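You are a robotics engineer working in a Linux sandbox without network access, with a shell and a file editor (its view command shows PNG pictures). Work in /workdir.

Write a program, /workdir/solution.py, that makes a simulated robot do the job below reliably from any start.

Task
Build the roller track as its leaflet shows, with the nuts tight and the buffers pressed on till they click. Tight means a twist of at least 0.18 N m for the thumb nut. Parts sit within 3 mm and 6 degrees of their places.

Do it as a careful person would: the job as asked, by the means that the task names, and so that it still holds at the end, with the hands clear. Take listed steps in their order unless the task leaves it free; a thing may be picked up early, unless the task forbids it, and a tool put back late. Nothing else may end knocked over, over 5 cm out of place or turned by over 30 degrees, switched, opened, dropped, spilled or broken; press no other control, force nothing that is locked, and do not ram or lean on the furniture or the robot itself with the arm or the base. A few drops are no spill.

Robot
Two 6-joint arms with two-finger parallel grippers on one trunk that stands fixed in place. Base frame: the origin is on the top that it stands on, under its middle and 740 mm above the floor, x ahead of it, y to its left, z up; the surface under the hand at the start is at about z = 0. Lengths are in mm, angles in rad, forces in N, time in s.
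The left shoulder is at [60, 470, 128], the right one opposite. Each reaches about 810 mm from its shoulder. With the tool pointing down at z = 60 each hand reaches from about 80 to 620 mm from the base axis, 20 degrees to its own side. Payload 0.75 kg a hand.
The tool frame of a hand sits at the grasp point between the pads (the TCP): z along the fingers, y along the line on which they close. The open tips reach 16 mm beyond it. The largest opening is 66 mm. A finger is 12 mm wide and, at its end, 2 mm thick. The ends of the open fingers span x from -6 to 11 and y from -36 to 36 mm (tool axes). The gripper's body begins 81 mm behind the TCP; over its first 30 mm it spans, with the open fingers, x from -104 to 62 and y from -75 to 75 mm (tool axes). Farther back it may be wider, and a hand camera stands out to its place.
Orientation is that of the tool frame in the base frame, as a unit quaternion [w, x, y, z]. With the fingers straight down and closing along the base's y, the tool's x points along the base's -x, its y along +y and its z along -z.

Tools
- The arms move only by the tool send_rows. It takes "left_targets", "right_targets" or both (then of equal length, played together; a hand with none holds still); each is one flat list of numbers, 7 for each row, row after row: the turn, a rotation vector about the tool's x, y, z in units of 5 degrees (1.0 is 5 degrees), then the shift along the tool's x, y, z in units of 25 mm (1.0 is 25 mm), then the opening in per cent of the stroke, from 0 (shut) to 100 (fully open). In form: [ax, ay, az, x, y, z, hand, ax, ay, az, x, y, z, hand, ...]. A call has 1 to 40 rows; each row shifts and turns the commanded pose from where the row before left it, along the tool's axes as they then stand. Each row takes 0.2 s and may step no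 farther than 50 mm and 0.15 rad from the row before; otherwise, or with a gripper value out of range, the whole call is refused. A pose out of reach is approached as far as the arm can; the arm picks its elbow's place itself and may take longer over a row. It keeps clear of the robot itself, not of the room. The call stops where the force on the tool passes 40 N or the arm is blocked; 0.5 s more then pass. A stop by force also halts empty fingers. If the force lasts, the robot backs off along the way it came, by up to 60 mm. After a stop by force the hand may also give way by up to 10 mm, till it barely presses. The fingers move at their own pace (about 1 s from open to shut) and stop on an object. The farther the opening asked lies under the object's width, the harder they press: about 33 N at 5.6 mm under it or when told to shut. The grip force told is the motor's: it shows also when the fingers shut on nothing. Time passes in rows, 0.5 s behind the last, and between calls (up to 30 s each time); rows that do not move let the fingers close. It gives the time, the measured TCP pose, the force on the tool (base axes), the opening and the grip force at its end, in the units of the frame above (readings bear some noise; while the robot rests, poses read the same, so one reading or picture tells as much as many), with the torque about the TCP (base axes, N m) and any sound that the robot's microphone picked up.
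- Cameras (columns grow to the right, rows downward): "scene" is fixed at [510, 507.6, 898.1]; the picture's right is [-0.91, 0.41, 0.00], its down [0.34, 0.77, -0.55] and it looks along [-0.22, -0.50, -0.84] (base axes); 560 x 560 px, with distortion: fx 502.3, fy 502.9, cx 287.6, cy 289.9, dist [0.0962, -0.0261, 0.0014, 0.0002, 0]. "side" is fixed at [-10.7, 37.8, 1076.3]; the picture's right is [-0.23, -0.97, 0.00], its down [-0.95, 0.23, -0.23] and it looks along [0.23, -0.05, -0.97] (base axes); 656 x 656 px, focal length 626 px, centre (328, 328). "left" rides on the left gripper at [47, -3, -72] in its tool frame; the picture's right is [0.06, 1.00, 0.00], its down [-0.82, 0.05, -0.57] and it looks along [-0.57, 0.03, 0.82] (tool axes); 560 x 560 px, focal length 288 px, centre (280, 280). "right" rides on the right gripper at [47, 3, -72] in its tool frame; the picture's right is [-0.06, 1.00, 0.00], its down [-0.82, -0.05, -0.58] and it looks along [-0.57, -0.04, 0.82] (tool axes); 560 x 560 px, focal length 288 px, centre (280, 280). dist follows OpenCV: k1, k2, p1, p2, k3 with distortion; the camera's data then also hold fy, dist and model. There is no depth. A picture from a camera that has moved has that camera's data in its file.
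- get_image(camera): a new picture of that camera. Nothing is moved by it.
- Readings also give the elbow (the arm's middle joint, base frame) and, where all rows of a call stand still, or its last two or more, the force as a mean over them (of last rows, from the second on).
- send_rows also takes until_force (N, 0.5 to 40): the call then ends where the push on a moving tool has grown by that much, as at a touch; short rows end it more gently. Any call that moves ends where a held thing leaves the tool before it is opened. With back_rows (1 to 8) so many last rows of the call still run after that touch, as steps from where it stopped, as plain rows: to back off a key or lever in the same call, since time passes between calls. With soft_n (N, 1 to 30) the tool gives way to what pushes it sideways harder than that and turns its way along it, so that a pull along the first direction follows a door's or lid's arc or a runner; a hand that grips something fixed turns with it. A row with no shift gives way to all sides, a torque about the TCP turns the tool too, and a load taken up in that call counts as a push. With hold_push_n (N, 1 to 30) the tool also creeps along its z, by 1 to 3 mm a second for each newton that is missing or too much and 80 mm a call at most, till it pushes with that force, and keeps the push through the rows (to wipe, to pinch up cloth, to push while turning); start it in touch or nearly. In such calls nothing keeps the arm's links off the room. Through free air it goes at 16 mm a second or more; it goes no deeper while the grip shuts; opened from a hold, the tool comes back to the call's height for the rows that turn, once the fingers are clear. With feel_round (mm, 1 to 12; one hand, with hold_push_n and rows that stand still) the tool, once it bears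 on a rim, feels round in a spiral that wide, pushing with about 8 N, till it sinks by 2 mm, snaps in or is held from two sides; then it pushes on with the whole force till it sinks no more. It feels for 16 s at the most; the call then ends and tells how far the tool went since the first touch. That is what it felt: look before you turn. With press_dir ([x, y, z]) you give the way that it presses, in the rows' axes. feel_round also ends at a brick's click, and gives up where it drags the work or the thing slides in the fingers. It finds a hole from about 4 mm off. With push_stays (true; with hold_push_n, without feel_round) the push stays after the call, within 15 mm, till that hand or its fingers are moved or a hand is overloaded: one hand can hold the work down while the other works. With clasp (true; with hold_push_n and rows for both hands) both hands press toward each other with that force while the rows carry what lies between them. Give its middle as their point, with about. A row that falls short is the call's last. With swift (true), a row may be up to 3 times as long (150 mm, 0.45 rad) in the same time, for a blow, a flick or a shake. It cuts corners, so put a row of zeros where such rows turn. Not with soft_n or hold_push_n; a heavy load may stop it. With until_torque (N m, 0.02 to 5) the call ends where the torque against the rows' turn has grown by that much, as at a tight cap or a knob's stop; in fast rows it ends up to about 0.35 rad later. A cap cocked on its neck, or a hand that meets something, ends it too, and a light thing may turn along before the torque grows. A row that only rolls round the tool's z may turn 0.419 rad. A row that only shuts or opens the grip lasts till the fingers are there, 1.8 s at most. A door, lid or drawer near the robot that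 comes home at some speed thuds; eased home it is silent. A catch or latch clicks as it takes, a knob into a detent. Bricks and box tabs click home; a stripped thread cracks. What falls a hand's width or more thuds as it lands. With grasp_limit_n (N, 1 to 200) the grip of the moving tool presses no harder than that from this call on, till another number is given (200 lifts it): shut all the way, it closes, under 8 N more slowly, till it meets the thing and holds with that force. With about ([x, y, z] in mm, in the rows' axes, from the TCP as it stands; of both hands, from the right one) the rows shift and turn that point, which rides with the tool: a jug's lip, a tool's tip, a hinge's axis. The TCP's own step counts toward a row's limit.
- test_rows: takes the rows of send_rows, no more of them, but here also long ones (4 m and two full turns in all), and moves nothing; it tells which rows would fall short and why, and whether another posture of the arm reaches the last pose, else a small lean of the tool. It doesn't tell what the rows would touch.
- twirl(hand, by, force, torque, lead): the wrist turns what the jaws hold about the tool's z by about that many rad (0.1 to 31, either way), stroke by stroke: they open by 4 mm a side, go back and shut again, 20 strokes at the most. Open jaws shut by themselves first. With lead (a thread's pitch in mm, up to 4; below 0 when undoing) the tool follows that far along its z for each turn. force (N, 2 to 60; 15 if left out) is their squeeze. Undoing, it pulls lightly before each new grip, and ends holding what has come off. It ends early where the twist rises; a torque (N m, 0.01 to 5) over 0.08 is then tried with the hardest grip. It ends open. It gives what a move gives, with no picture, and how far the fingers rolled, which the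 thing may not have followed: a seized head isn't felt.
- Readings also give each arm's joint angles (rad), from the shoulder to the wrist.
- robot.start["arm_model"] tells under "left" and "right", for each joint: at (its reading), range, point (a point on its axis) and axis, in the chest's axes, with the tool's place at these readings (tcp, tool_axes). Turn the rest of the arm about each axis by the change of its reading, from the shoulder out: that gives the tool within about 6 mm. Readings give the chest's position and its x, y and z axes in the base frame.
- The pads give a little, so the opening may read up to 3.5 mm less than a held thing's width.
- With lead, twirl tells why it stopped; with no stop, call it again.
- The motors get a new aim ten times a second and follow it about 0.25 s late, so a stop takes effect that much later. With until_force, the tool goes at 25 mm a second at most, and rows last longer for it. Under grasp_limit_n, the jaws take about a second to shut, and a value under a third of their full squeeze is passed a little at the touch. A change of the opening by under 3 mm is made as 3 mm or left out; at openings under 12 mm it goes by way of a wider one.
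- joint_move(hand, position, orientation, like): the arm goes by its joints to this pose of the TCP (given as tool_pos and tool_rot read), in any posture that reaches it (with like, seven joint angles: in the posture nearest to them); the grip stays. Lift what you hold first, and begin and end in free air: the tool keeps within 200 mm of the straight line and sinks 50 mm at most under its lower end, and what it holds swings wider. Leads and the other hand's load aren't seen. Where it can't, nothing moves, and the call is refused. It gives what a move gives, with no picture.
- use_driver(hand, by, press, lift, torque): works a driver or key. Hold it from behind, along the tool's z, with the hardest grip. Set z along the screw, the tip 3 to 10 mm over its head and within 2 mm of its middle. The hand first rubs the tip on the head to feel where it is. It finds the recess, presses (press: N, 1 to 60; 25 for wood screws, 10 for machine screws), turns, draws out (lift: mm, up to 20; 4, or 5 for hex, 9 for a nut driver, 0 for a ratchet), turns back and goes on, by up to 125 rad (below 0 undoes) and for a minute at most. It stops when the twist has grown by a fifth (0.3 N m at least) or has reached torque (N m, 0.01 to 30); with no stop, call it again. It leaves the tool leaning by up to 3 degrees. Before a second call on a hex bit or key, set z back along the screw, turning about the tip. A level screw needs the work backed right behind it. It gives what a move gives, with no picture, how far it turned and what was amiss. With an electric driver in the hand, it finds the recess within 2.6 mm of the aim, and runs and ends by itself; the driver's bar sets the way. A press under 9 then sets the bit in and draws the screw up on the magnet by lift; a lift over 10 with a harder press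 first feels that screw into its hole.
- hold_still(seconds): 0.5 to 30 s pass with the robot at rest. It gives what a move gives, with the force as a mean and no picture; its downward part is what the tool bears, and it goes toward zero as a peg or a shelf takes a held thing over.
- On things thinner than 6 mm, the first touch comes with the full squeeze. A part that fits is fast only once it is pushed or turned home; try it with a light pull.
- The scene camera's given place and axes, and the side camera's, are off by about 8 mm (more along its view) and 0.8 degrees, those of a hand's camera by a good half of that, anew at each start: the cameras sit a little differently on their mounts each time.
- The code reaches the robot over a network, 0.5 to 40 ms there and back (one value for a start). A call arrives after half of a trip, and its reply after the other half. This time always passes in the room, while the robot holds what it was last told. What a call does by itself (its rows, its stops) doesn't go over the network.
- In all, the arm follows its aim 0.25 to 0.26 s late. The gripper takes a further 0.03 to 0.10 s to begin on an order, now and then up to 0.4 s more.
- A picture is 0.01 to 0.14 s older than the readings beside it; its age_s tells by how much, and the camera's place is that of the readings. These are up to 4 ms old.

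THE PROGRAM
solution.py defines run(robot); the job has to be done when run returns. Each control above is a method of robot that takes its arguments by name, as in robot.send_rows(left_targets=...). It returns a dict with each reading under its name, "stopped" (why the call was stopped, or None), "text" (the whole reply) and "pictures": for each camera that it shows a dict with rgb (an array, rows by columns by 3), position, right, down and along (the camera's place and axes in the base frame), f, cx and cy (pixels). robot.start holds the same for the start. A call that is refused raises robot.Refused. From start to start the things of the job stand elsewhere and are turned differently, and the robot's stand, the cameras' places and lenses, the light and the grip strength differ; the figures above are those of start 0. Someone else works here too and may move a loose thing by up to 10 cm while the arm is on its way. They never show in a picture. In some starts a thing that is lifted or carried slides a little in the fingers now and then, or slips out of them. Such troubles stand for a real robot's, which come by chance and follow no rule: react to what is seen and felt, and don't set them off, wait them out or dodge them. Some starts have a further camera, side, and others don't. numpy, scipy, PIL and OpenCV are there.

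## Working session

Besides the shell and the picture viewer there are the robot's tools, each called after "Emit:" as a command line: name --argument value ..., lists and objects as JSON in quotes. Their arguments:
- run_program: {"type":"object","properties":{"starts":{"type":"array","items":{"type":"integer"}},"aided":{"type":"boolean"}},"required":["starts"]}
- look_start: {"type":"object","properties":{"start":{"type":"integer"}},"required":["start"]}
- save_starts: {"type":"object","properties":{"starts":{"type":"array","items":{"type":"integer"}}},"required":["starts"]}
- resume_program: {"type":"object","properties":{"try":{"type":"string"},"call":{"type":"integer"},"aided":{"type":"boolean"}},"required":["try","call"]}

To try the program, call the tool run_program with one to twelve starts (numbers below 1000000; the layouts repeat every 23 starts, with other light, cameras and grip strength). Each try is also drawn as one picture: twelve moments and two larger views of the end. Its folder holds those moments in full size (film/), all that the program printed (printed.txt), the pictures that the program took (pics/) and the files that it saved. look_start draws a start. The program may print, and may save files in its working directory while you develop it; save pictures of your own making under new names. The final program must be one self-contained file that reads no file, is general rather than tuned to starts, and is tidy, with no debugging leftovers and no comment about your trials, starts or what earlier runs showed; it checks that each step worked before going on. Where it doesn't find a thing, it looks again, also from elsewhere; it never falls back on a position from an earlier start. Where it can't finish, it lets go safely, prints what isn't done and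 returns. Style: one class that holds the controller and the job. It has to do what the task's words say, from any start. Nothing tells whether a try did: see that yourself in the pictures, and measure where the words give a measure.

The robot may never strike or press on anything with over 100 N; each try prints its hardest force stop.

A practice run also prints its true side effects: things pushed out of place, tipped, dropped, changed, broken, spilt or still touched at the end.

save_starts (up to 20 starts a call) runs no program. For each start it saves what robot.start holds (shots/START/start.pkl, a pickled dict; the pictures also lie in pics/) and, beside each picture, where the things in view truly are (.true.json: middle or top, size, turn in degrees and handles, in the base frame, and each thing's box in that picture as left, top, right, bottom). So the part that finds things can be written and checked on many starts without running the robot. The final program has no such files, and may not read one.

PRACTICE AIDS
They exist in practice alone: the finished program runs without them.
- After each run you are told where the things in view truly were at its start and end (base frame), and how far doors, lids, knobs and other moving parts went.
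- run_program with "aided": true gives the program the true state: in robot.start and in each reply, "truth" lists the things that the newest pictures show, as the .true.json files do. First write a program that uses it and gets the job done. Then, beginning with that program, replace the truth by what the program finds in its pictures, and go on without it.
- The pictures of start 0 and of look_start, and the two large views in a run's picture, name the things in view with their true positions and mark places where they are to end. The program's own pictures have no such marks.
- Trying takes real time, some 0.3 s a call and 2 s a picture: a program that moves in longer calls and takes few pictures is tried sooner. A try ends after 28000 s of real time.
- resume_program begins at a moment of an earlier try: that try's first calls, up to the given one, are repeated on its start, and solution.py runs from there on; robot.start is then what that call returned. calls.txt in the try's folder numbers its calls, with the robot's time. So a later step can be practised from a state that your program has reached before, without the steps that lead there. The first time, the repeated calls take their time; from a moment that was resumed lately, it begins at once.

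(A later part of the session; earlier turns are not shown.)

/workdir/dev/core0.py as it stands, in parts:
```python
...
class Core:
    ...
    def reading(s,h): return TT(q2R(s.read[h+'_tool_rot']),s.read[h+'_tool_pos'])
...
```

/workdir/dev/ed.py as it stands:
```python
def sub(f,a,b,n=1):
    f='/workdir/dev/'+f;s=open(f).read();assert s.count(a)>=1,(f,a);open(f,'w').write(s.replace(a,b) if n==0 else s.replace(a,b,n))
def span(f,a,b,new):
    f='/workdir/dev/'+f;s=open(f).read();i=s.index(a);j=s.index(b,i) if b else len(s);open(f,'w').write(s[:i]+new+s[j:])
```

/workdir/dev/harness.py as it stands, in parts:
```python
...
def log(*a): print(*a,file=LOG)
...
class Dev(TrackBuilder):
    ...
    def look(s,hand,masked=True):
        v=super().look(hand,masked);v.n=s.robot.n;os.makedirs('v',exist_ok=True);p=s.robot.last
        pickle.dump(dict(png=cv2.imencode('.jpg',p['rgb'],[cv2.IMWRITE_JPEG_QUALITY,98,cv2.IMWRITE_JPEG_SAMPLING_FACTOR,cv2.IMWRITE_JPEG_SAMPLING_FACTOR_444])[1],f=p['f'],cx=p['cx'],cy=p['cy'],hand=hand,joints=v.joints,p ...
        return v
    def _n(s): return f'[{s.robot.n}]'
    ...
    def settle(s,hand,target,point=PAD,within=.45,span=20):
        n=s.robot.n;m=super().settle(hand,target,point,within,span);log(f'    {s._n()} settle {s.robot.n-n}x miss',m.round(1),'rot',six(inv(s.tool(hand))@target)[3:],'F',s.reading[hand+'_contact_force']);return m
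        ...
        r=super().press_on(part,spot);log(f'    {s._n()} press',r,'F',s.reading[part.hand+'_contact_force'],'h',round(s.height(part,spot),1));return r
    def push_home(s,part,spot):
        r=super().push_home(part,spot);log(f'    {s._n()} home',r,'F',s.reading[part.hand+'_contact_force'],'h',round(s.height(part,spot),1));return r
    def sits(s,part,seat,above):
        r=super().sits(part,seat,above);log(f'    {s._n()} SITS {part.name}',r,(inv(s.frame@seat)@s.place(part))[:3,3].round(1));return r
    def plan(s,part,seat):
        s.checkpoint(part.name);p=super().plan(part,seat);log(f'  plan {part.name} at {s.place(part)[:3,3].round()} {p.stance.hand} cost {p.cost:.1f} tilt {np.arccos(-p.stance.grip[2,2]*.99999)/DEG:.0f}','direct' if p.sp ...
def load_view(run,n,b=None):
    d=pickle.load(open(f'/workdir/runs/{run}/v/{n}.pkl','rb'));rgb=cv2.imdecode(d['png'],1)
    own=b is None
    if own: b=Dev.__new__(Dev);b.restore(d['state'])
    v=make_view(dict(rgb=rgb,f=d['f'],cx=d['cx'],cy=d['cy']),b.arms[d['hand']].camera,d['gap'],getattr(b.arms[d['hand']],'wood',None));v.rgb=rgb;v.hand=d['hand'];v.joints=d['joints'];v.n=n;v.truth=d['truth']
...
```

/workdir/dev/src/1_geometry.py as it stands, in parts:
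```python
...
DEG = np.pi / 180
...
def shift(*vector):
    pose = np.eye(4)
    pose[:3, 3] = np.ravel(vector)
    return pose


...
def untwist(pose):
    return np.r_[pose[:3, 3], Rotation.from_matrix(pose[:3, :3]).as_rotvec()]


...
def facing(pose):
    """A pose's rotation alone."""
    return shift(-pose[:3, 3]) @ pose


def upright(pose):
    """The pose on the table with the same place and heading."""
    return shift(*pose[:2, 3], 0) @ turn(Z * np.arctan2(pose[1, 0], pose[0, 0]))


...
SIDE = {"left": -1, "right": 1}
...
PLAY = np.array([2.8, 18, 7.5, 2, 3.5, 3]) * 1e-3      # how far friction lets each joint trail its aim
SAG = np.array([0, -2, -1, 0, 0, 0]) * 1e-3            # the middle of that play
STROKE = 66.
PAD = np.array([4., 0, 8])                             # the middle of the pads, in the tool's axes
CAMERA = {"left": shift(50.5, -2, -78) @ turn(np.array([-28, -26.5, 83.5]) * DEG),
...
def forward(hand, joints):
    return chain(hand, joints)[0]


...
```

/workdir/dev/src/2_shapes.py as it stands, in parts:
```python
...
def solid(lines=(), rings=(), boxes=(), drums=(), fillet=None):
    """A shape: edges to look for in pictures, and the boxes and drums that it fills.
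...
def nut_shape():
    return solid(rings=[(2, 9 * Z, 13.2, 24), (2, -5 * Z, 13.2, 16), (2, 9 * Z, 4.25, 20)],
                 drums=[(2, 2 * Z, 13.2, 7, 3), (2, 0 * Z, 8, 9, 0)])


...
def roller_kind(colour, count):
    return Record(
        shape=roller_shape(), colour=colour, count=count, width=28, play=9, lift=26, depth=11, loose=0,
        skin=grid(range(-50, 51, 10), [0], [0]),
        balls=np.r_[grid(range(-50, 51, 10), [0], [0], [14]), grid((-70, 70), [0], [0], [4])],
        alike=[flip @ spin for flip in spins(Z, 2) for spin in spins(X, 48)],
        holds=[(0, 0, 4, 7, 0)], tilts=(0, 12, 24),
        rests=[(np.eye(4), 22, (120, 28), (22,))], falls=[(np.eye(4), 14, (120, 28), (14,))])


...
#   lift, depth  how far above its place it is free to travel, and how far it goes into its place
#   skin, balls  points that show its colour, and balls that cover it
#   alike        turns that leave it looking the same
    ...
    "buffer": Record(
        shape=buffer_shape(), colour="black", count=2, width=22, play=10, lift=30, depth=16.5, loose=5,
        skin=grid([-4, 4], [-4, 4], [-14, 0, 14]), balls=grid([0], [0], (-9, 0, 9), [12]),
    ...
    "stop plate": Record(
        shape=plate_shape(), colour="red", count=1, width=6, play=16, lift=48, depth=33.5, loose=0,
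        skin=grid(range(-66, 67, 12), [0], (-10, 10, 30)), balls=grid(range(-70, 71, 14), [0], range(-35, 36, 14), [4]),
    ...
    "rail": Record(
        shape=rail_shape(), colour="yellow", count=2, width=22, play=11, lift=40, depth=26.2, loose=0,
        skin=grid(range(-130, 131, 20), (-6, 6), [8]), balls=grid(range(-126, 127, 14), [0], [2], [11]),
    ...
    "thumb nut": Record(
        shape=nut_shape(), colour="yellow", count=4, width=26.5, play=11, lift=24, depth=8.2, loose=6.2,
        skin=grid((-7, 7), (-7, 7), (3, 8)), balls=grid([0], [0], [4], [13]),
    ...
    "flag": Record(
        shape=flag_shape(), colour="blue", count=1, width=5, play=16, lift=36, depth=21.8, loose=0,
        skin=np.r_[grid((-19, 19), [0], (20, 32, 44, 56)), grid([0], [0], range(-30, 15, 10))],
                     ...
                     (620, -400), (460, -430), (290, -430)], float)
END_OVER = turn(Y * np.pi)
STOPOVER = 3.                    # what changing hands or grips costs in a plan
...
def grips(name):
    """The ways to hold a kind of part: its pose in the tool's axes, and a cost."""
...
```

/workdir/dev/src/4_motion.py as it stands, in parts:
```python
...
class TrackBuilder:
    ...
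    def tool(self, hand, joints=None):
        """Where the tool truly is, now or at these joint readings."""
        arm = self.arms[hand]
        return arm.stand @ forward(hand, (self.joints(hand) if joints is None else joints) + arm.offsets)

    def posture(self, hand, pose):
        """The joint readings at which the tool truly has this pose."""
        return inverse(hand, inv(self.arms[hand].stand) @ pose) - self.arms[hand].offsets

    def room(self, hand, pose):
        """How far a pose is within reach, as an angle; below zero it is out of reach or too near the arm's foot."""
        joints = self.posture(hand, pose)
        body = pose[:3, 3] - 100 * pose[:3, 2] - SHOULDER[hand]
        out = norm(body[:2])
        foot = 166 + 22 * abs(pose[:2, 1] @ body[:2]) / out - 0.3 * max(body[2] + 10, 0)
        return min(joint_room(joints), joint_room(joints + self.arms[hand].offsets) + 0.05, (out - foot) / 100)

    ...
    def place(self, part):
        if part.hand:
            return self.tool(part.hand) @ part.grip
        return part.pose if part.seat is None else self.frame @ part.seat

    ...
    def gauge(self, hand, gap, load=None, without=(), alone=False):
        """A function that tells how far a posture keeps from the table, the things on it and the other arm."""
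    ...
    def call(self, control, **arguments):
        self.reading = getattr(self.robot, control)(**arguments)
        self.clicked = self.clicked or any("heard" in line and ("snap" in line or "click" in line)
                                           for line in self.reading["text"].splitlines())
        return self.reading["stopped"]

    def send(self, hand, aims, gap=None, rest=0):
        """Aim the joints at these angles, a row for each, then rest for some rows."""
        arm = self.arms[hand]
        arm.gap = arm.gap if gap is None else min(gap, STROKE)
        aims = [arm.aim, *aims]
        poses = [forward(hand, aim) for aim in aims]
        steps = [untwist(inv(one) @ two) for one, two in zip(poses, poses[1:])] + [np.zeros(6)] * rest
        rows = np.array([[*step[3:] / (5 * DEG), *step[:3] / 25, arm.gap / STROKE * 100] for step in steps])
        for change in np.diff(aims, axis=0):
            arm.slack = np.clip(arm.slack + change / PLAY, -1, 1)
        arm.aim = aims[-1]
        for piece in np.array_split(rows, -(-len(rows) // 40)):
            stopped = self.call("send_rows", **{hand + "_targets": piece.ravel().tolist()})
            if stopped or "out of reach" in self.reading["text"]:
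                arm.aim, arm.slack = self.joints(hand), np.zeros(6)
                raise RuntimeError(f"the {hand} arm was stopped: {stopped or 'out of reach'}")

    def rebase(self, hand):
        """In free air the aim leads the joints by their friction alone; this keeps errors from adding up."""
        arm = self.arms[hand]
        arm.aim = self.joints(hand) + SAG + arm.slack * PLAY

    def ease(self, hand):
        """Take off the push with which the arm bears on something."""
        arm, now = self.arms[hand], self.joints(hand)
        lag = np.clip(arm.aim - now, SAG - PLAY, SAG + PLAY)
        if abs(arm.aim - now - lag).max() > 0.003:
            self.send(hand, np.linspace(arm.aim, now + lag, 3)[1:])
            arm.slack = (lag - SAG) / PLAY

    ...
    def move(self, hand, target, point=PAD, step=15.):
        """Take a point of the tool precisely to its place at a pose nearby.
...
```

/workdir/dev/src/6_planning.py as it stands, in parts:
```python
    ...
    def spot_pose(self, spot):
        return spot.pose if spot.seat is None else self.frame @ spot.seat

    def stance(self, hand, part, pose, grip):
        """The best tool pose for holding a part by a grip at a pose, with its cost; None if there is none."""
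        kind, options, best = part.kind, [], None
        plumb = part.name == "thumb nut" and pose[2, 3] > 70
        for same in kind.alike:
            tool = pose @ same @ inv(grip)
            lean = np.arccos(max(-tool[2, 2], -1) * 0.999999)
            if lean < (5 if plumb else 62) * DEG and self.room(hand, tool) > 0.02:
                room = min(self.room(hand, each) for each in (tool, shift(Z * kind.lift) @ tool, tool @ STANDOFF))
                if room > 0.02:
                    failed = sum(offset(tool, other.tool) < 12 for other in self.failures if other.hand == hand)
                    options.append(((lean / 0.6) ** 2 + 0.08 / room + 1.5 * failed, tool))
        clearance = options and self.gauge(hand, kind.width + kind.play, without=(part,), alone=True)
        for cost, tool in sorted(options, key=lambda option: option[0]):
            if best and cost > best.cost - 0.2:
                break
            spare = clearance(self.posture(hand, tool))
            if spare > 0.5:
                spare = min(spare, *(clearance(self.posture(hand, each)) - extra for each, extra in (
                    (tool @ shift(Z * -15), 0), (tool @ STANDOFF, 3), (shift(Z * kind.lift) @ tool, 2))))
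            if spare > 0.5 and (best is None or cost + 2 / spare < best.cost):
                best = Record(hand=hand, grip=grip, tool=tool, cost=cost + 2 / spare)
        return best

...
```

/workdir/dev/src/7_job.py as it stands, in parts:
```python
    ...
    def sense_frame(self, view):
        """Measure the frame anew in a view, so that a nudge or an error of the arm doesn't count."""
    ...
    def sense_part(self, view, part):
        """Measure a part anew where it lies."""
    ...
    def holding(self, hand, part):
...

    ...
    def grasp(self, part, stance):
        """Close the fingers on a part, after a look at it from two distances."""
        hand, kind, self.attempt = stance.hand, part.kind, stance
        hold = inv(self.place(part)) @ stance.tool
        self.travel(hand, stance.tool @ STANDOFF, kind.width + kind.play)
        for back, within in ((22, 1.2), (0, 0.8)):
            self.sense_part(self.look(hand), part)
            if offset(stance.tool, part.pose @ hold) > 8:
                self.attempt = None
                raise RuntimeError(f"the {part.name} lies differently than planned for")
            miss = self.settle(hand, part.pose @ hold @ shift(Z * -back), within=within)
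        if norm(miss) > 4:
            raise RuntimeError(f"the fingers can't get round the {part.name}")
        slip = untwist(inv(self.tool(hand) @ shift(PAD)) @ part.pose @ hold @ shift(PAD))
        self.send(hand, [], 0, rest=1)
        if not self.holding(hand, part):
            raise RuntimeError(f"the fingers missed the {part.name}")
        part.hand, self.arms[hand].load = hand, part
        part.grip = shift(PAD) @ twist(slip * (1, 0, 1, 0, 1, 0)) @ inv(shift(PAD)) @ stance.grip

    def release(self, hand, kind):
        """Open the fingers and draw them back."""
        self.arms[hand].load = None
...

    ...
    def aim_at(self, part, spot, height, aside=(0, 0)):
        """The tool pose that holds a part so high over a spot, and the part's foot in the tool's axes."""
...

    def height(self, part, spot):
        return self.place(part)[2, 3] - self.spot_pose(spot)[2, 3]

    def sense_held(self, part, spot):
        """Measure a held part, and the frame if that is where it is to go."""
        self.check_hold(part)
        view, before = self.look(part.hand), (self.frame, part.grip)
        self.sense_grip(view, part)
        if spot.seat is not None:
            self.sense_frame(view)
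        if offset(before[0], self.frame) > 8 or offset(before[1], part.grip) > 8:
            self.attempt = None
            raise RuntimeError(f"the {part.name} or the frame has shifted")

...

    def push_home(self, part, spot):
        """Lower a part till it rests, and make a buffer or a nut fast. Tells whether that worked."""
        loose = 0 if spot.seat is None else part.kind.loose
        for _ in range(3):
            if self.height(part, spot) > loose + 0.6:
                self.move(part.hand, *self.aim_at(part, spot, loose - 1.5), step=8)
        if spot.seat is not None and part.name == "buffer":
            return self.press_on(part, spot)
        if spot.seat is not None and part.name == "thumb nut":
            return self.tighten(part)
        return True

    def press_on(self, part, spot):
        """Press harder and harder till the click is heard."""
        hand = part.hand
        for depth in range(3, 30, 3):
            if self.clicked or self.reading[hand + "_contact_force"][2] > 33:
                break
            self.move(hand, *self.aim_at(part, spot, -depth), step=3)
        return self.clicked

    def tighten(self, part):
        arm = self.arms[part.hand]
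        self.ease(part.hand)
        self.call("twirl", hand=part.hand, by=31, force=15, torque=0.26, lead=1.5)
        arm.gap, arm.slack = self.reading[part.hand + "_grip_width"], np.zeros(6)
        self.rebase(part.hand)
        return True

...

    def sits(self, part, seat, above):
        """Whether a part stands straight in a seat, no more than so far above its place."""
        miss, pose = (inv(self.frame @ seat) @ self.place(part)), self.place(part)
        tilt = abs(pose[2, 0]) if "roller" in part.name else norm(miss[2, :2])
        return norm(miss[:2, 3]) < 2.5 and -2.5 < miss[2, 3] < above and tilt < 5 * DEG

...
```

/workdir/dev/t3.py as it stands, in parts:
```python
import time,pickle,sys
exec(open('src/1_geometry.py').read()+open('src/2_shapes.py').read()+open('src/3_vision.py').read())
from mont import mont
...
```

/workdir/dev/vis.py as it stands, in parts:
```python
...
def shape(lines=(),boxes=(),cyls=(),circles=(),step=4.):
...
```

Emit:
resume_program --try "017_start7" --call 650 --aided true

```text
start 7: the program ran to its end; ended at 985 s after 153 calls; force stops 0; side effects: track nut00 is still touched; picture: runs/019_start7/film.png
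truly, at the start (base frame, mm): track frame middle [293.0, -76.0, 38.0], turned -88.0 degrees; steel roller middle [176.0, 272.0, 22.0], turned -8.0 degrees; steel roller middle [263.0, 260.0, 22.0], turned -8.0 degrees; brake roller middle [133.0, 278.0, 22.0], turned -8.0 degrees; steel roller middle [351.0, 247.0, 22.0], turned -8.0 degrees; steel roller middle [220.0, 266.0, 22.0], turned -8.0 degrees; brake roller middle [307.0, 253.0, 22.0], turned -8.0 degrees; guide rail middle [428.0, -42.0, 9.0], turned -92.0 degrees; guide rail middle [476.0, -38.0, 9.0], turned 91.0 degrees; stop plate middle [438.0, -334.0, 45.0], turned -94.0 degrees; route flag middle [430.0, -441.0, 66.0], turned -94.0 degrees; rubber buffer middle [100.0, -220.0, 11.0], turned -119.0 degrees; thumb nut middle [145.0, -73.0, 9.0], turned -151.0 degrees; thumb nut middle [300.0, -493.0, 9.0], turned 54.0 degrees; rubber buffer middle [242.0, -328.0, 11.0], turned 152.0 degrees; thumb nut middle [340.0, -343.0, 9.0], turned 0.0 degrees
truly, at the end (base frame, mm): track frame middle [290.0, -78.0, 38.0], turned -88.0 degrees; steel roller middle [286.0, 65.0, 43.0], turned 92.0 degrees; steel roller middle [290.0, -73.0, 43.0], turned -88.0 degrees; brake roller middle [289.0, -27.0, 43.0], turned -88.0 degrees; steel roller middle [292.0, -119.0, 43.0], turned -88.0 degrees; steel roller middle [286.0, 19.0, 43.0], turned -88.0 degrees; brake roller middle [294.0, -165.0, 43.0], turned 92.0 degrees; guide rail middle [212.0, -54.0, 59.0], turned 92.0 degrees; guide rail middle [367.0, -47.0, 59.0], turned 92.0 degrees; stop plate middle [297.0, -233.0, 55.0], turned 2.0 degrees; route flag middle [429.0, -441.0, 66.0], turned -94.0 degrees; rubber buffer middle [328.0, -209.0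, 52.0], turned -86.0 degrees; thumb nut middle [215.0, -145.0, 77.0], turned -175.0 degrees; thumb nut middle [300.0, -493.0, 9.0], turned 54.0 degrees; rubber buffer middle [264.0, -211.0, 52.0], turned -60.0 degrees; thumb nut middle [340.0, -343.0, 9.0], turned 0.0 degrees
```

```bash
cd /workdir/runs/019_start7; cat log.txt | cut -c1-210 | head -150
```

```text
start t 809.7 rho -0.428 lag 0.015 tau -0.024 pad [ 1.5 -0.1 11.5] F [-0.8, -3.6, 4.1] w 23.9 30.2
pushed t 810.5 rho -0.428 lag 0.015 tau -0.020 pad [ 1.4 -0.4 11.1] F [-2.1, -1.9, 17.5] w 23.9 29.9
stroke 0 t 812.6 rho 2.833 lag 0.032 tau -0.025 pad [-0.3 -0.  10.2] F [1.1, 5.0, 3.8] w 23.9 29.9
  open t 813.5 rho 2.850 lag 0.015 tau -0.042 pad [0.9 0.8 9. ] F [0.1, 0.9, 1.8] w 37.2 0.1
  back t 816.8 rho -2.831 lag -0.004 tau 0.006 pad [2.6 0.5 5.5] F [-0.5, 0.3, 1.0] w 37.2 0.0
    [655] frame 0.78/50 d [-0.4 -0.4  0.1  0.  -0.   0.3]
    [655] part 0.87/58 True d [-0.2  1.   0.9  0.   0.1 -0. ]
   nut [ 0.9 -0.4  5.8] [[293.0, -76.0, 38.0], [217.0, -143.0, 84.0]]
    [657] settle 2x miss [ 0.   0.4 -0.9] rot [-0.2 -0.2  0.2] F [0.7, 2.2, -2.0]
  set t 818.8 rho -2.848 lag 0.016 tau -0.002 pad [ 1.3 -0.4 10.3] F [0.7, 2.2, -2.0] w 37.2 0.0
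  shut t 820.1 rho -2.845 lag 0.013 tau 0.040 pad [ 0.6 -0.1 11.5] F [0.4, 1.8, -0.1] w 25.5 10.0
stroke 1 t 823.4 rho 2.833 lag 0.030 tau -0.062 pad [ 0.6 -0.2 11.2] F [0.9, 4.6, 0.3] w 24.7 11.1
  open t 824.3 rho 2.845 lag 0.018 tau 0.011 pad [ 1.   0.3 11.2] F [1.1, 3.3, -0.4] w 36.5 0.1
  back t 827.6 rho -2.826 lag -0.007 tau -0.020 pad [ 0.9 -0.6 12.4] F [1.2, 1.8, -0.7] w 36.5 0.0
    [662] frame 0.81/52 d [ 0.  -0.   0.2  0.  -0.  -0.1]
    [662] part 0.81/58 True d [ 0.2  0.5 -1.6  0.1 -0.  -0. ]
   nut [0.2 0.3 6. ] [[293.0, -76.0, 38.0], [217.0, -143.0, 83.0]]
    [664] settle 2x miss [0.4 0.3 0.1] rot [-0.1 -0.4  0.7] F [-0.4, -1.5, 0.2]
  set t 829.5 rho -2.831 lag 0.016 tau -0.010 pad [ 0.5 -0.2  9.3] F [-0.4, -1.5, 0.2] w 36.5 0.0
  shut t 831.1 rho -2.827 lag 0.012 tau 0.036 pad [0.6 0.4 9.3] F [-0.4, -1.8, 1.0] w 25.5 10.7
stroke 2 t 834.4 rho 2.831 lag 0.031 tau -0.006 pad [0.3 0.3 7.9] F [1.0, -0.9, 0.7] w 24.7 10.7
  open t 835.3 rho 2.845 lag 0.017 tau -0.012 pad [0.  0.1 7.9] F [-0.4, -0.3, 2.0] w 36.5 0.1
  back t 838.6 rho -2.831 lag -0.002 tau 0.011 pad [-0.3 -0.2  7.4] F [-1.3, -1.8, -0.5] w 36.5 0.1
    [669] frame 0.84/49 d [ 0.5  0.3  0.1  0.  -0.1 -0.1]
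    [669] part 0.87/58 True d [-0.4 -0.8 -0.5 -0.1  0.  -0. ]
   nut [ 0.8 -0.4  3.7] [[293.0, -76.0, 38.0], [217.0, -143.0, 82.0]]
    [671] settle 2x miss [-0.4 -0.1  0. ] rot [ 0.4 -0.2  0.2] F [0.7, -0.5, 0.8]
  set t 840.4 rho -2.833 lag 0.017 tau 0.044 pad [0.7 0.  7.2] F [0.7, -0.5, 0.8] w 36.5 0.0
  shut t 841.9 rho -2.827 lag 0.011 tau 0.034 pad [ 1.1 -0.8  7.1] F [-0.1, -0.2, 0.2] w 25.8 10.6
stroke 3 t 846.0 rho 2.827 lag 0.034 tau -0.037 pad [ 1.4 -0.2  6.4] F [-0.2, 2.4, 0.8] w 24.3 11.1
  open t 846.9 rho 2.843 lag 0.018 tau -0.016 pad [ 2.6 -0.9  6.4] F [-1.1, -1.5, 0.5] w 36.5 0.1
  back t 850.2 rho -2.836 lag 0.004 tau 0.021 pad [ 3.  -0.9  6.3] F [-1.0, -0.2, 0.0] w 36.5 0.0
    [676] frame 0.85/49 d [-0.1 -0.1 -0.2 -0.   0.  -0. ]
    [676] part 0.78/58 True d [-0.1  0.9 -0.   0.   0.  -0. ]
   nut [ 0.7 -0.2  3.1] [[293.0, -76.0, 38.0], [217.0, -143.0, 81.0]]
    [677] settle 1x miss [ 0.3 -0.1  0.1] rot [0.1 0.1 0.9] F [-0.2, -0.2, 1.4]
  set t 851.2 rho -2.855 lag 0.016 tau 0.006 pad [ 0.6 -0.5  6.5] F [-0.2, -0.2, 1.4] w 36.5 0.0
  shut t 852.8 rho -2.855 lag 0.016 tau 0.018 pad [-0.6  1.3  6.4] F [1.5, 0.7, 2.1] w 25.5 9.9
stroke 4 t 856.5 rho 2.839 lag 0.027 tau 0.018 pad [-1.6  0.4  5.8] F [2.8, 4.6, -0.6] w 24.7 10.6
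  open t 857.4 rho 2.850 lag 0.016 tau -0.021 pad [-1.7  0.   5.8] F [-0.3, 1.4, 1.2] w 36.5 0.1
  back t 860.7 rho -2.833 lag -0.002 tau -0.017 pad [-0.5  0.2  5.6] F [-0.9, -1.2, -0.6] w 36.5 0.0
    [682] frame 0.84/49 d [-0.1 -0.  -0.   0.   0.   0. ]
    [682] part 0.89/58 True d [-0.5 -2.3 -0.5 -0.   0.  -0. ]
   nut [ 0.7 -0.1  1.8] [[293.0, -76.0, 38.0], [217.0, -143.0, 79.0]]
    [690] settle 8x miss [-0.4  1.5  2.7] rot [ 0.1 -0.  -0.1] F [0.0, -0.9, 0.1]
  set t 867.1 rho -2.836 lag 0.010 tau 0.024 pad [2.2 0.3 2.6] F [0.0, -0.9, 0.1] w 36.5 0.0
  shut t 868.5 rho -2.838 lag 0.012 tau 0.032 pad [ 1.5 -0.9  2.7] F [-1.6, 0.1, 0.6] w 25.5 11.0
stroke 5 t 872.3 rho 2.841 lag 0.021 tau -0.016 pad [ 1.6 -0.1  2.3] F [0.3, 1.0, -0.1] w 24.3 11.4
  open t 873.2 rho 2.852 lag 0.010 tau -0.007 pad [ 2.5 -0.2  2.2] F [0.0, -1.8, -0.7] w 36.5 0.1
  back t 876.5 rho -2.848 lag 0.007 tau -0.012 pad [3.1 0.5 2.4] F [-0.5, 0.5, -0.1] w 36.5 0.1
    [695] frame 0.86/46 d [-0.1 -0.1  0.1 -0.  -0.  -0. ]
    [695] part 0.81/55 True d [-0.4  0.9  1.9 -0.   0.1  0. ]
   nut [ 0.8 -0.3  0.6] [[293.0, -76.0, 38.0], [217.0, -143.0, 78.0]]
    [697] settle 2x miss [ 0.1 -0.3  1.9] rot [ 0.3 -0.4  0.4] F [-0.3, -1.3, -0.6]
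  set t 878.2 rho -2.838 lag 0.019 tau 0.014 pad [ 0.5 -0.4  2.2] F [-0.3, -1.3, -0.6] w 36.5 0.0
  shut t 879.5 rho -2.836 lag 0.017 tau 0.027 pad [ 1.1 -0.   2.2] F [0.5, 2.7, 1.0] w 25.8 10.8
stroke 6 t 882.9 rho 2.836 lag 0.031 tau -0.038 pad [1.2 0.1 1.5] F [-0.7, -2.2, -1.1] w 24.3 11.1
  open t 883.8 rho 2.843 lag 0.024 tau 0.002 pad [ 1.  -0.3  1.5] F [-0.7, -0.3, 1.2] w 36.5 0.1
  back t 887.1 rho -2.826 lag -0.001 tau -0.002 pad [ 0.3 -0.5  1.4] F [1.0, 1.5, 0.5] w 36.5 0.0
    [702] frame 0.82/48 d [ 0.1  0.3  0.1  0.   0.  -0. ]
    [702] part 0.84/58 True d [-0.3  0.1  1.2 -0.   0.1 -0. ]
   nut [ 1.  -0.4 -0.8] [[293.0, -76.0, 38.0], [217.0, -143.0, 77.0]]
    [710] settle 8x miss [-0.2  0.6  1.3] rot [ 0.4 -0.1  0.1] F [-0.3, -1.0, -0.5]
  set t 893.5 rho -2.834 lag 0.016 tau -0.040 pad [ 1.6 -0.2  1.4] F [-0.3, -1.0, -0.5] w 36.5 0.1
  shut t 894.9 rho -2.833 lag 0.016 tau -0.024 pad [ 1.2 -0.7  1.5] F [-0.2, -1.1, 1.1] w 25.8 10.4
  [712] send_rows {'until_torque': 0.12} STOPPED stopped in row 7 (right hand): the torque grew by the amount asked; the commanded pose is now the measured one []
stroke 7 t 896.6 rho -1.005 lag 0.000 tau 0.025 pad [3.  1.7 0.7] F [0.5, -4.2, 1.6] w 25.1 6.5
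   hard t 897.7 rho -1.044 lag 0.039 tau 0.038 pad [2.7 1.5 0.8] F [0.2, -0.5, -0.6] w 23.9 28.0
   creep t 898.7 rho -1.040 lag 0.065 tau -0.174 pad [2.7 1.5 0.7] F [1.6, -2.0, -0.8] w 23.9 28.0
   creep t 899.6 rho -1.011 lag 0.066 tau -0.253 pad [2.4 1.4 0.7] F [1.0, -1.2, -0.5] w 23.9 27.8
   creep t 900.5 rho -0.985 lag 0.070 tau -0.274 pad [2.1 1.1 0.5] F [0.8, -2.4, -1.5] w 24.3 27.8
   creep t 901.4 rho -0.958 lag 0.073 tau -0.324 pad [1.8 0.9 0.6] F [0.4, -2.1, 0.0] w 24.3 27.8
   creep t 902.3 rho -0.934 lag 0.079 tau -0.411 pad [1.8 0.9 0.6] F [-0.1, -4.6, -0.7] w 24.3 28.3
   creep t 903.3 rho -0.902 lag 0.077 tau -0.388 pad [1.9 0.9 0.6] F [-0.9, -5.3, 0.2] w 24.3 28.4
   creep t 904.2 rho -0.871 lag 0.076 tau -0.388 pad [1.9 0.9 0.6] F [0.2, -5.2, 0.8] w 24.7 29.0
   creep t 905.1 rho -0.840 lag 0.075 tau -0.418 pad [2.1 1.1 0.6] F [0.7, -4.3, 0.5] w 24.7 29.3
   creep t 906.0 rho -0.813 lag 0.078 tau -0.397 pad [2.3 1.1 0.6] F [0.1, -6.7, -0.4] w 24.7 29.8
   creep t 906.9 rho -0.780 lag 0.075 tau -0.376 pad [2.8 1.2 0.6] F [-0.4, -5.1, -2.4] w 25.1 30.1
   creep t 907.9 rho -0.748 lag 0.073 tau -0.396 pad [3.1 1.3 0.5] F [-1.4, -6.0, -4.7] w 25.1 30.1
   creep t 908.8 rho -0.718 lag 0.073 tau -0.376 pad [3.4 1.2 0.7] F [-2.0, -8.1, -2.1] w 25.1 29.9
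   creep t 909.7 rho -0.688 lag 0.073 tau -0.379 pad [3.7 1.2 0.7] F [-1.6, -9.3, 2.5] w 25.1 30.1
   creep t 910.6 rho -0.641 lag 0.056 tau -0.259 pad [4.5 0.9 0.6] F [-1.8, -11.4, 5.5] w 25.1 30.1
   creep t 911.5 rho -0.623 lag 0.068 tau -0.299 pad [4.6 0.9 0.5] F [-1.6, -11.7, 3.4] w 24.7 29.9
   creep t 912.5 rho -0.599 lag 0.074 tau -0.398 pad [5.  0.8 0.6] F [-3.2, -13.7, 4.3] w 24.7 29.5
   creep t 913.4 rho -0.562 lag 0.067 tau -0.349 pad [5.3 0.9 0.5] F [-2.6, -13.4, 4.7] w 24.7 29.4
   creep t 914.3 rho -0.532 lag 0.067 tau -0.359 pad [5.6 0.6 0.5] F [-3.3, -14.7, -0.2] w 24.3 29.6
   creep t 915.2 rho -0.496 lag 0.061 tau -0.261 pad [6.  0.2 0.2] F [-5.8, -14.7, 11.4] w 24.3 27.5
   creep t 916.1 rho -0.466 lag 0.061 tau -0.244 pad [ 6.1 -0.  -0. ] F [-3.9, -12.4, 11.8] w 23.9 27.0
   creep t 917.0 rho -0.442 lag 0.067 tau -0.289 pad [ 6.3 -0.2 -0.2] F [-5.2, -15.8, 10.0] w 23.9 27.3
   creep t 918.0 rho -0.412 lag 0.067 tau -0.319 pad [ 6.7 -0.3 -0.2] F [-6.5, -15.7, 5.2] w 23.6 26.7
   creep t 918.9 rho -0.382 lag 0.067 tau -0.349 pad [ 7.  -0.6 -0.2] F [-6.3, -14.5, 4.8] w 23.6 25.8
   creep t 919.8 rho -0.346 lag 0.061 tau -0.237 pad [ 6.8 -0.8 -0.1] F [-3.7, -8.9, 2.5] w 23.6 26.2
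   creep t 920.7 rho -0.323 lag 0.068 tau -0.266 pad [ 6.7 -0.8 -0.2] F [-4.2, -12.0, 4.7] w 23.6 26.6
   creep t 921.6 rho -0.295 lag 0.070 tau -0.399 pad [ 6.7 -1.2 -0.2] F [-5.1, -14.8, 4.5] w 23.6 26.5
   creep t 922.6 rho -0.271 lag 0.076 tau -0.380 pad [ 6.9 -1.4 -0.2] F [-5.8, -14.9, 4.7] w 23.6 26.4
   creep t 923.5 rho -0.243 lag 0.078 tau -0.426 pad [ 7.1 -1.5 -0.4] F [-5.0, -14.9, 12.0] w 23.6 26.0
   creep t 924.4 rho -0.211 lag 0.076 tau -0.452 pad [ 7.4 -1.5 -0.6] F [-5.9, -17.3, 10.3] w 23.6 26.5
   creep t 925.3 rho -0.185 lag 0.080 tau -0.461 pad [ 7.6 -1.7 -0.6] F [-6.6, -18.0, 8.5] w 23.6 27.1
   creep t 926.2 rho -0.152 lag 0.077 tau -0.483 pad [ 7.8 -1.9 -0.5] F [-5.5, -18.6, 8.5] w 23.6 26.7
   creep t 927.2 rho -0.112 lag 0.067 tau -0.342 pad [ 8.2 -2.1 -0.5] F [-6.5, -19.0, 5.1] w 23.2 25.0
   creep t 928.1 rho -0.086 lag 0.071 tau -0.431 pad [ 8.4 -2.3 -0.5] F [-6.5, -17.8, 3.4] w 23.2 24.8
   creep t 929.0 rho -0.061 lag 0.076 tau -0.430 pad [ 8.5 -2.7 -0.4] F [-7.3, -17.5, 3.6] w 23.2 25.1
   creep t 929.9 rho -0.031 lag 0.076 tau -0.433 pad [ 8.5 -3.1 -0.5] F [-9.9, -20.8, 10.0] w 22.8 24.1
   creep t 931.4 rho 0.009 lag 0.066 tau -0.409 pad [ 8.6 -3.7 -0.5] F [-7.5, -20.1, 8.8] w 22.8 29.0
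   creep t 932.3 rho 0.051 lag 0.054 tau -0.247 pad [ 9.  -4.1 -0.4] F [-10.9, -22.9, 7.4] w 22.0 28.2
   creep t 933.2 rho 0.068 lag 0.067 tau -0.305 pad [ 9.1 -4.5 -0.5] F [-9.3, -23.9, 10.8] w 22.0 27.0
   creep t 934.1 rho 0.103 lag 0.062 tau -0.309 pad [ 9.3 -4.9 -0.3] F [-9.1, -20.9, 5.5] w 21.7 26.5
   creep t 935.6 rho 0.152 lag 0.043 tau -0.069 pad [ 9.3 -5.7 -0.6] F [-10.9, -22.4, 13.2] w 20.5 29.0
  open t 936.5 rho 0.154 lag 0.041 tau 0.017 pad [ 3.  -2.1 -0.7] F [-2.1, -1.7, -1.0] w 37.6 0.1
  back t 938.6 rho -2.843 lag 0.034 tau 0.008 pad [ 3.1 -1.6 -0.5] F [-1.7, -1.8, -0.9] w 37.6 0.1
    [756] frame 0.82/44 d [-0.3 -0.2 -0.1 -0.  -0.   0. ]
    [756] part 0.79/58 True d [ 4.5  8.7  2.6  1.1  0.6 -0. ]
   nut [ 1.2 -0.8 -1.2] [[293.0, -76.0, 38.0], [217.0, -142.0, 77.0]]
    [757] settle 1x miss [-0.4  0.2  1.4] rot [ 0.  -0.1  1.2] F [0.1, -2.0, -0.8]
  set t 939.6 rho -2.864 lag 0.033 tau -0.022 pad [ 1.4 -0.4  0.8] F [0.1, -2.0, -0.8] w 37.6 0.1
  shut t 940.9 rho -2.868 lag 0.037 tau -0.014 pad [0.4 0.3 2. ] F [-1.4, -4.9, -0.1] w 26.2 11.1
  [759] send_rows {'until_torque': 0.12} STOPPED stopped in row 3 (right hand): the torque grew by the amount asked; the commanded pose is now the measured one []
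stroke 8 t 942.2 rho -2.145 lag 0.000 tau 0.178 pad [-0.5  5.2  2.9] F [4.2, 6.1, 0.1] w 25.1 11.8
   hard t 943.3 rho -2.161 lag 0.016 tau -0.034 pad [-0.9  5.1  3. ] F [4.3, 5.5, -0.1] w 24.3 28.3
   creep t 944.2 rho -2.161 lag 0.046 tau -0.221 pad [-0.8  5.1  3.2] F [5.1, 5.4, 0.1] w 24.3 28.3
   creep t 945.1 rho -2.119 lag 0.034 tau -0.146 pad [-0.5  5.7  3.1] F [4.2, 2.3, -0.1] w 24.3 28.0
   creep t 946.0 rho -2.093 lag 0.038 tau -0.162 pad [-0.2  6.1  3.1] F [6.0, 3.3, 0.5] w 23.9 27.4
   creep t 947.0 rho -2.053 lag 0.029 tau -0.043 pad [0.2 6.5 3.1] F [5.3, 0.9, 0.2] w 23.6 25.8
   creep t 947.9 rho -2.028 lag 0.033 tau -0.077 pad [0.5 7.  3.4] F [7.0, 3.8, 0.1] w 23.6 25.0
   creep t 948.8 rho -1.993 lag 0.028 tau -0.069 pad [0.9 7.7 3.5] F [4.9, 0.7, 1.7] w 23.2 23.9
   creep t 950.2 rho -1.974 lag 0.039 tau -0.144 pad [1.1 8.  3.5] F [6.4, -0.8, 1.3] w 22.8 29.2
   creep t 951.2 rho -1.943 lag 0.038 tau -0.170 pad [1.4 8.3 3.4] F [7.2, -0.6, 0.1] w 22.4 29.3
   creep t 952.1 rho -1.920 lag 0.045 tau -0.200 pad [1.6 8.6 3.1] F [7.5, -1.7, 0.9] w 22.4 28.3
   creep t 953.0 rho -1.887 lag 0.042 tau -0.224 pad [1.7 9.  3.2] F [7.9, -0.2, -0.2] w 22.4 28.2
   creep t 953.9 rho -1.859 lag 0.044 tau -0.315 pad [2.  9.3 3.2] F [7.9, 0.0, -0.1] w 22.4 27.9
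   creep t 954.8 rho -1.820 lag 0.035 tau -0.095 pad [2.2 9.8 3.3] F [9.9, 2.1, -0.6] w 22.0 27.5
   creep t 955.8 rho -1.798 lag 0.043 tau -0.266 pad [ 2.6 10.1  3.4] F [7.6, -0.6, 0.1] w 22.0 27.2
   creep t 956.7 rho -1.777 lag 0.052 tau -0.284 pad [ 2.7 10.4  3.4] F [9.0, -0.1, 2.3] w 22.0 27.0
   creep t 957.6 rho -1.740 lag 0.045 tau -0.271 pad [ 3.2 10.6  3.3] F [9.1, -1.2, 1.6] w 22.0 26.8
   creep t 958.5 rho -1.715 lag 0.051 tau -0.255 pad [ 3.5 11.   3.5] F [8.9, -2.3, 0.7] w 21.7 25.6
  [777] send_rows {} STOPPED stopped in row 2 (right hand): the held thing left the tool; the commanded pose is now the measured one []
   creep t 960.6 rho -1.655 lag 0.000 tau -0.024 pad [ 8.6 17.4  3.9] F [-0.6, 1.1, 0.4] w 0.0 23.6
   creep t 961.5 rho -1.630 lag 0.005 tau -0.024 pad [ 8.5 17.5  3.9] F [0.3, -1.5, 0.3] w 0.0 23.7
   creep t 962.4 rho -1.600 lag 0.005 tau -0.026 pad [ 8.8 17.9  3.9] F [-0.6, -1.1, 0.3] w 0.0 23.4
   creep t 963.3 rho -1.569 lag 0.004 tau 0.011 pad [ 8.8 17.8  3.9] F [-0.1, 0.6, -0.3] w 0.0 23.6
   creep t 964.3 rho -1.539 lag 0.004 tau -0.008 pad [ 8.8 17.9  3.9] F [0.3, -1.0, 1.1] w 0.0 23.4
   creep t 965.2 rho -1.510 lag 0.005 tau -0.008 pad [ 8.9 18.   4. ] F [0.0, -0.9, 0.6] w 0.0 23.7
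   creep t 966.1 rho -1.477 lag 0.002 tau -0.015 pad [ 8.9 18.   3.7] F [-0.4, -1.6, 0.7] w 0.0 22.9
   creep t 967.0 rho -1.445 lag 0.000 tau -0.036 pad [ 9.  18.2  3.7] F [-0.3, -3.5, -0.4] w 0.0 23.8
   creep t 967.9 rho -1.417 lag 0.002 tau -0.005 pad [ 9.1 18.2  3.7] F [-0.2, -1.2, 0.0] w 0.0 23.6
   creep t 968.9 rho -1.391 lag 0.006 tau 0.005 pad [ 9.1 18.5  3.7] F [-0.3, -1.0, 0.6] w 0.0 23.5
   creep t 969.8 rho -1.356 lag 0.001 tau 0.007 pad [ 9.2 18.6  3.7] F [0.0, -1.7, -0.8] w 0.0 23.9
   creep t 970.7 rho -1.325 lag 0.000 tau -0.016 pad [ 9.4 18.8  3.9] F [-0.3, -0.6, -0.5] w 0.0 23.2
   creep t 971.6 rho -1.299 lag 0.004 tau -0.003 pad [ 9.5 19.1  4. ] F [0.1, -2.4, -0.2] w 0.0 23.5
   creep t 972.5 rho -1.264 lag -0.001 tau -0.042 pad [ 9.6 19.3  4. ] F [0.9, -3.4, -0.3] w 0.0 23.3
```

```bash
cd /workdir/dev
python - <<'E'
from ed import *
g='src/4_motion.py'
span(g,'    def send(self','    def rebase','''    def send(self, hand, aims, gap=None, rest=0, **options):
        """Aim the joints at these angles, a row for each, then rest for some rows.

        Tells whether a twist that was asked for ended the call. Any other stop is a mishap.
        """
        arm = self.arms[hand]
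        arm.gap = arm.gap if gap is None else min(gap, STROKE)
        aims = [arm.aim, *aims]
        poses = [forward(hand, aim) for aim in aims]
        steps = [untwist(inv(one) @ two) for one, two in zip(poses, poses[1:])] + [np.zeros(6)] * rest
        rows = np.round([[*step[3:] / (5 * DEG), *step[:3] / 25, arm.gap / STROKE * 100] for step in steps], 7)
        for change in np.diff(aims, axis=0):
            arm.slack = np.clip(arm.slack + change / PLAY, -1, 1)
        arm.aim = aims[-1]
        for piece in np.array_split(rows, -(-len(rows) // 40)):
            stopped = self.call("send_rows", **{hand + "_targets": piece.ravel().tolist()}, **options)
            if stopped or "out of reach" in self.reading["text"]:
                arm.aim, arm.slack = self.joints(hand), np.zeros(6)
                if "until_torque" in options and "torque grew" in self.reading["text"]:
                    return True
                raise RuntimeError(f"the {hand} arm was stopped: {stopped or 'out of reach'}")
        return False

    def roll(self, hand, angle, step=0.4, **options):
        """Turn the tool about its own axis by the last joint alone; clockwise is positive when it points down."""
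        aim = self.arms[hand].aim
        aims = np.linspace(aim, aim + SIDE[hand] * angle * LAST_JOINT, int(abs(angle) / step) + 2)
        return self.send(hand, aims[1:], **options)

    def feel(self, hand):
        """Press down lightly and feel round in a small spiral, till what the hand holds sinks."""
        self.ease(hand)
        self.call("send_rows", **{hand + "_targets": [0] * 7}, hold_push_n=6, feel_round=2,
                  press_dir=(-forward(hand, self.joints(hand))[2, :3]).tolist())
        self.arms[hand].slack = np.zeros(6)
        self.rebase(hand)

''')
sub('src/1_geometry.py','STROKE = 66.\n','LAST_JOINT = np.eye(6)[5]\nSTROKE = 66.\n')
s='src/2_shapes.py'
sub(s,'''    return solid(rings=[(2, 9 * Z, 13.2, 24), (2, -5 * Z, 13.2, 16), (2, 9 * Z, 4.25, 20)],
                 drums=[(2, 2 * Z, 13.2, 7, 3), (2, 0 * Z, 8, 9, 0)])''','''    return solid(rings=[(2, 9 * Z, 13.07, 24), (2, -5 * Z, 13.07, 16), (2, 9 * Z, 4.25, 20)],
                 drums=[(2, 2 * Z, 13.07, 7, 3), (2, 0 * Z, 8, 9, 0)])''')
sub(s,'lift=26, depth=11, loose=0,','lift=26, depth=11, loose=0, leeway=2.5,')
sub(s,'lift=30, depth=16.5, loose=5,','lift=30, depth=16.5, loose=5, leeway=2.5,')
sub(s,'lift=48, depth=33.5, loose=0,','lift=48, depth=33.5, loose=0, leeway=2.5,')
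sub(s,'lift=40, depth=26.2, loose=0,','lift=40, depth=26.2, loose=0, leeway=5,')
sub(s,'lift=24, depth=8.2, loose=6.2,','lift=24, depth=8.7, loose=6.8, leeway=3,')
sub(s,'lift=36, depth=21.8, loose=0,','lift=36, depth=21.8, loose=0, leeway=2.5,')
sub(s,'#   skin, balls ','#   loose        how far above its place it rests till it is pressed or screwed on\n#   leeway       how far from its place it may seem in a picture when it is there\n#   skin, balls ')
sub(s,'END_OVER = ','RUNNING_GRIP, HARD_GRIP = 12, 200      # N; the first lets the fingers slip before a thread can come to harm\nTIGHT = 0.28                     # N m at the wrist: the 0.18 that are asked for, the joint\'s friction and a margin\nEND_OVER = ')
j='src/7_job.py'
sub(j,'''        self.send(hand, [], 0, rest=1)
        if not self.holding(hand, part):''','''        self.send(hand, [], 0, rest=1, grasp_limit_n=HARD_GRIP)
        if not self.holding(hand, part):''')
span(j,'    def height(self','    def sense_held','''    def height(self, part, spot):
        """How far a part is above a spot; for a long one, at its higher end."""
        pose, length = self.place(part), part.kind.shape.high[0]
        return pose[2, 3] - self.spot_pose(spot)[2, 3] + (length > 50) * 0.7 * length * abs(pose[2, 0])

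''')
span(j,'    def push_home','    def press_on','''    def lower(self, part, spot, height):
        """Lower a held part by short steps till it is down to a height or catches. Tells whether it got there."""
        stalls = 0
        while stalls < 2 and self.height(part, spot) > height + 0.6:
            before = self.place(part)[2, 3] - self.spot_pose(spot)[2, 3]
            self.move(part.hand, *self.aim_at(part, spot, max(before - 6, height - 1.5)), step=8)
            stalls += self.place(part)[2, 3] - self.spot_pose(spot)[2, 3] > before - 1
        return self.height(part, spot) < height + 3.5

    def push_home(self, part, spot):
        """Lower a part till it rests, and make a buffer or a nut fast. Tells whether that worked."""
        if spot.seat is None:
            return self.lower(part, spot, 0)
        if part.kind.loose:
            self.lower(part, spot, part.kind.loose)
            return self.press_on(part, spot) if part.name == "buffer" else self.screw_on(part, spot)
        for _ in range(3):
            if self.lower(part, spot, 0):
                break
            self.feel(part.hand)
            self.sense_held(part, spot)
        return True

''')
span(j,'    def tighten(self','    def sits','''    def roll_room(self, hand, part):
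        """Between which angles the last joint can roll a hand that is on a nut, counted clockwise."""
        joints = self.posture(hand, shift(Z * 10) @ self.tool(hand))
        clearance = self.gauge(hand, part.kind.width + part.kind.play, without=(part,))
        ends = [SIDE[hand] * joints[5]] * 2
        for end, step in enumerate((-0.1, 0.1)):
            while (ends[end] + step) * np.sign(step) < 2.85:
                joints[5] = SIDE[hand] * (ends[end] + step)
                if clearance(joints) < 6 or self.room(hand, self.tool(hand, joints)) < 0:
                    break
                ends[end] += step
        return ends

    def screw_on(self, part, spot):
        """Run a nut down stroke by stroke with a light grip, then tighten it. Tells whether it is tight."""
        hand, kind, seated, heights = part.hand, part.kind, False, []
        first, last = self.roll_room(hand, part)
        if last - first < 1.2:
            raise RuntimeError("there is no room to turn the nut")
        for _ in range(int(75 / (last - first)) + 3):
            heights.append(self.height(part, spot))
            if seated and self.tighten(hand):
                return True
            self.send(hand, [], 0, rest=1, grasp_limit_n=RUNNING_GRIP)
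            seated = self.roll(hand, last - SIDE[hand] * self.joints(hand)[5], 0.4 if heights[-1] > 2.5 else 0.2,
                               until_torque=0.11)
            part.pose, part.seat, part.hand, self.arms[hand].load = self.place(part), None, None, None
            self.send(hand, [], kind.width + kind.play, rest=1)
            self.roll(hand, first - SIDE[hand] * self.joints(hand)[5])
            self.sense_part(self.look(hand), part)
            hold = grips(part.name)[0][0]
            hold = min((grip for grip, _ in grips(part.name)), key=lambda grip: grip[2, 2])
            goal = shift(part.pose[:3, 3]) @ facing(upright(self.tool(hand) @ hold)) @ inv(hold)
            self.settle(hand, shift(Z) @ goal, hold[:3, 3], within=0.8, span=1)
        return False

    def tighten(self, hand):
        """Grip hard and turn by a hair at a time till the wrist's twist is enough. Tells whether it was."""
        self.send(hand, [], 0, rest=1, grasp_limit_n=HARD_GRIP)
        twists = [0, 0]
        while len(twists) < 22 and min(twists[-2:]) < TIGHT:
            self.roll(hand, 0.035 if twists[-1] < 0.15 else 0.015, rest=2)
            twists.append(-forward(hand, self.joints(hand))[:3, 2] @ self.reading[hand + "_wrist_torque"])
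        return sorted(twists)[-3 + (len(twists) < 22)] > TIGHT - 0.04

    def leave(self, part, spot, last):
        """Push a part home, let go of it and look where it has ended. A buffer that has clicked is home."""
        hand = part.hand
        try:
            fast = self.push_home(part, spot)
        finally:
            sink = self.place(part)[2, 3] - self.spot_pose(spot)[2, 3] if self.height(part, spot) < 4 else 0
            part.pose, part.seat, part.hand = shift(Z * -sink) @ self.place(part), None, None
            if last and self.clicked and part.name == "buffer":
                part.seat, part.done = spot.seat, True
            self.release(hand, part.kind)
        view = self.look(hand)
        if spot.seat is not None:
            self.sense_frame(view)
        if not part.done:
            self.sense_part(view, part)
            if last and not (fast and self.sits(part, spot.seat, part.kind.leeway)):
                raise RuntimeError(f"the {part.name} isn't home")
        if last:
            part.seat, part.done = spot.seat, True

''')
sub(j,'            hold = grips(part.name)[0][0]\n','')
sub(j,'return norm(miss[:2, 3]) < 2.5 and -2.5 < miss[2, 3] < above and tilt < 5 * DEG','return norm(miss[:2, 3]) < part.kind.leeway and -part.kind.leeway < miss[2, 3] < above and tilt < 5 * DEG')
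sub('src/6_planning.py','''                    options.append(((lean / 0.6) ** 2 + 0.08 / room + 1.5 * failed, tool))''','''                    rolled = plumb * max(SIDE[hand] * self.posture(hand, tool)[5] + 0.5, 0)
                    options.append(((lean / 0.6) ** 2 + 0.08 / room + 1.5 * failed + 0.4 * rolled, tool))''')
sub('harness.py','''    def push_home(s,part,spot):
        r=super().push_home(part,spot);log(f'    {s._n()} home',r,'F',s.reading[part.hand+'_contact_force'],'h',round(s.height(part,spot),1));return r''','''    def push_home(s,part,spot):
        h=part.hand;r=super().push_home(part,spot);log(f'    {s._n()} home',r,'F',s.reading[h+'_contact_force'],'h',round(s.height(part,spot),1));return r
    def lower(s,part,spot,height):
        r=super().lower(part,spot,height);log(f'    {s._n()} lower',r,'F',s.reading[part.hand+'_contact_force'],'h',round(s.height(part,spot),1));return r
    def roll_room(s,hand,part):
        r=super().roll_room(hand,part);log(f'    {s._n()} roll room',np.round(r,1));return r
    def roll(s,hand,angle,step=.4,**k):
        r=super().roll(hand,angle,step,**k)
        if k: log(f'    {s._n()} roll {angle:.2f}',r,'twist %.2f lag %.3f'%(-forward(hand,s.joints(hand))[:3,2]@s.reading[hand+'_wrist_torque'],SIDE[hand]*(s.arms[hand].aim-s.joints(hand))[5]),'w',s.reading[hand+'_grip_width'],'nut z',[s.place(p)[2,3].round(1) for p in s.parts if p.name=='thumb nut' and not p.done and s.place(p)[2,3]>60])
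        return r''')
E
sh mk.sh; cp wrapper.py ../solution.py; echo '["017_start7",395]' > resume.json
```

```text
(no output)
```

Emit:
resume_program --try "017_start7" --call 395 --aided true

```text
start 7: the program ran to its end; ended at 1507 s after 831 calls; force stops 0; side effects: none; picture: runs/020_start7/film.png
truly, at the start (base frame, mm): track frame middle [293.0, -76.0, 38.0], turned -88.0 degrees; steel roller middle [176.0, 272.0, 22.0], turned -8.0 degrees; steel roller middle [263.0, 260.0, 22.0], turned -8.0 degrees; brake roller middle [133.0, 278.0, 22.0], turned -8.0 degrees; steel roller middle [351.0, 247.0, 22.0], turned -8.0 degrees; steel roller middle [220.0, 266.0, 22.0], turned -8.0 degrees; brake roller middle [307.0, 253.0, 22.0], turned -8.0 degrees; guide rail middle [428.0, -42.0, 9.0], turned -92.0 degrees; guide rail middle [476.0, -38.0, 9.0], turned 91.0 degrees; stop plate middle [438.0, -334.0, 45.0], turned -94.0 degrees; route flag middle [430.0, -441.0, 66.0], turned -94.0 degrees; rubber buffer middle [100.0, -220.0, 11.0], turned -119.0 degrees; thumb nut middle [145.0, -73.0, 9.0], turned -151.0 degrees; thumb nut middle [300.0, -493.0, 9.0], turned 54.0 degrees; rubber buffer middle [242.0, -328.0, 11.0], turned 152.0 degrees; thumb nut middle [340.0, -343.0, 9.0], turned 0.0 degrees
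truly, at the end (base frame, mm): track frame middle [292.0, -77.0, 38.0], turned -87.0 degrees; steel roller middle [285.0, 66.0, 43.0], turned 93.0 degrees; steel roller middle [291.0, -71.0, 43.0], turned -87.0 degrees; brake roller middle [290.0, -26.0, 43.0], turned -87.0 degrees; steel roller middle [293.0, -118.0, 43.0], turned -87.0 degrees; steel roller middle [286.0, 20.0, 43.0], turned -87.0 degrees; brake roller middle [296.0, -163.0, 43.0], turned 93.0 degrees; guide rail middle [213.0, -52.0, 59.0], turned 93.0 degrees; guide rail middle [369.0, -45.0, 59.0], turned 93.0 degrees; stop plate middle [300.0, -231.0, 55.0], turned 3.0 degrees; route flag middle [429.0, -441.0, 66.0], turned -94.0 degrees; rubber buffer middle [330.0, -207.0, 52.0], turned -86.0 degrees; thumb nut middle [217.0, -144.0, 77.0], turned -161.0 degrees; thumb nut middle [208.0, 39.0, 77.0], turned -102.0 degrees; rubber buffer middle [267.0, -210.0, 52.0], turned -59.0 degrees; thumb nut middle [373.0, -137.0, 77.0], turned 66.0 degrees
trying again: the thumb nut isn't where it was
trying again: the thumb nut isn't home
trying again: the left arm was stopped: stopped in row 6 (left hand): the held thing left the tool; the commanded pose is now the measured one
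trying again: the frame isn't where it was
trying again: the thumb nut won't go in
trying again: the thumb nut won't go in
trying again: the thumb nut slipped out
failed
```

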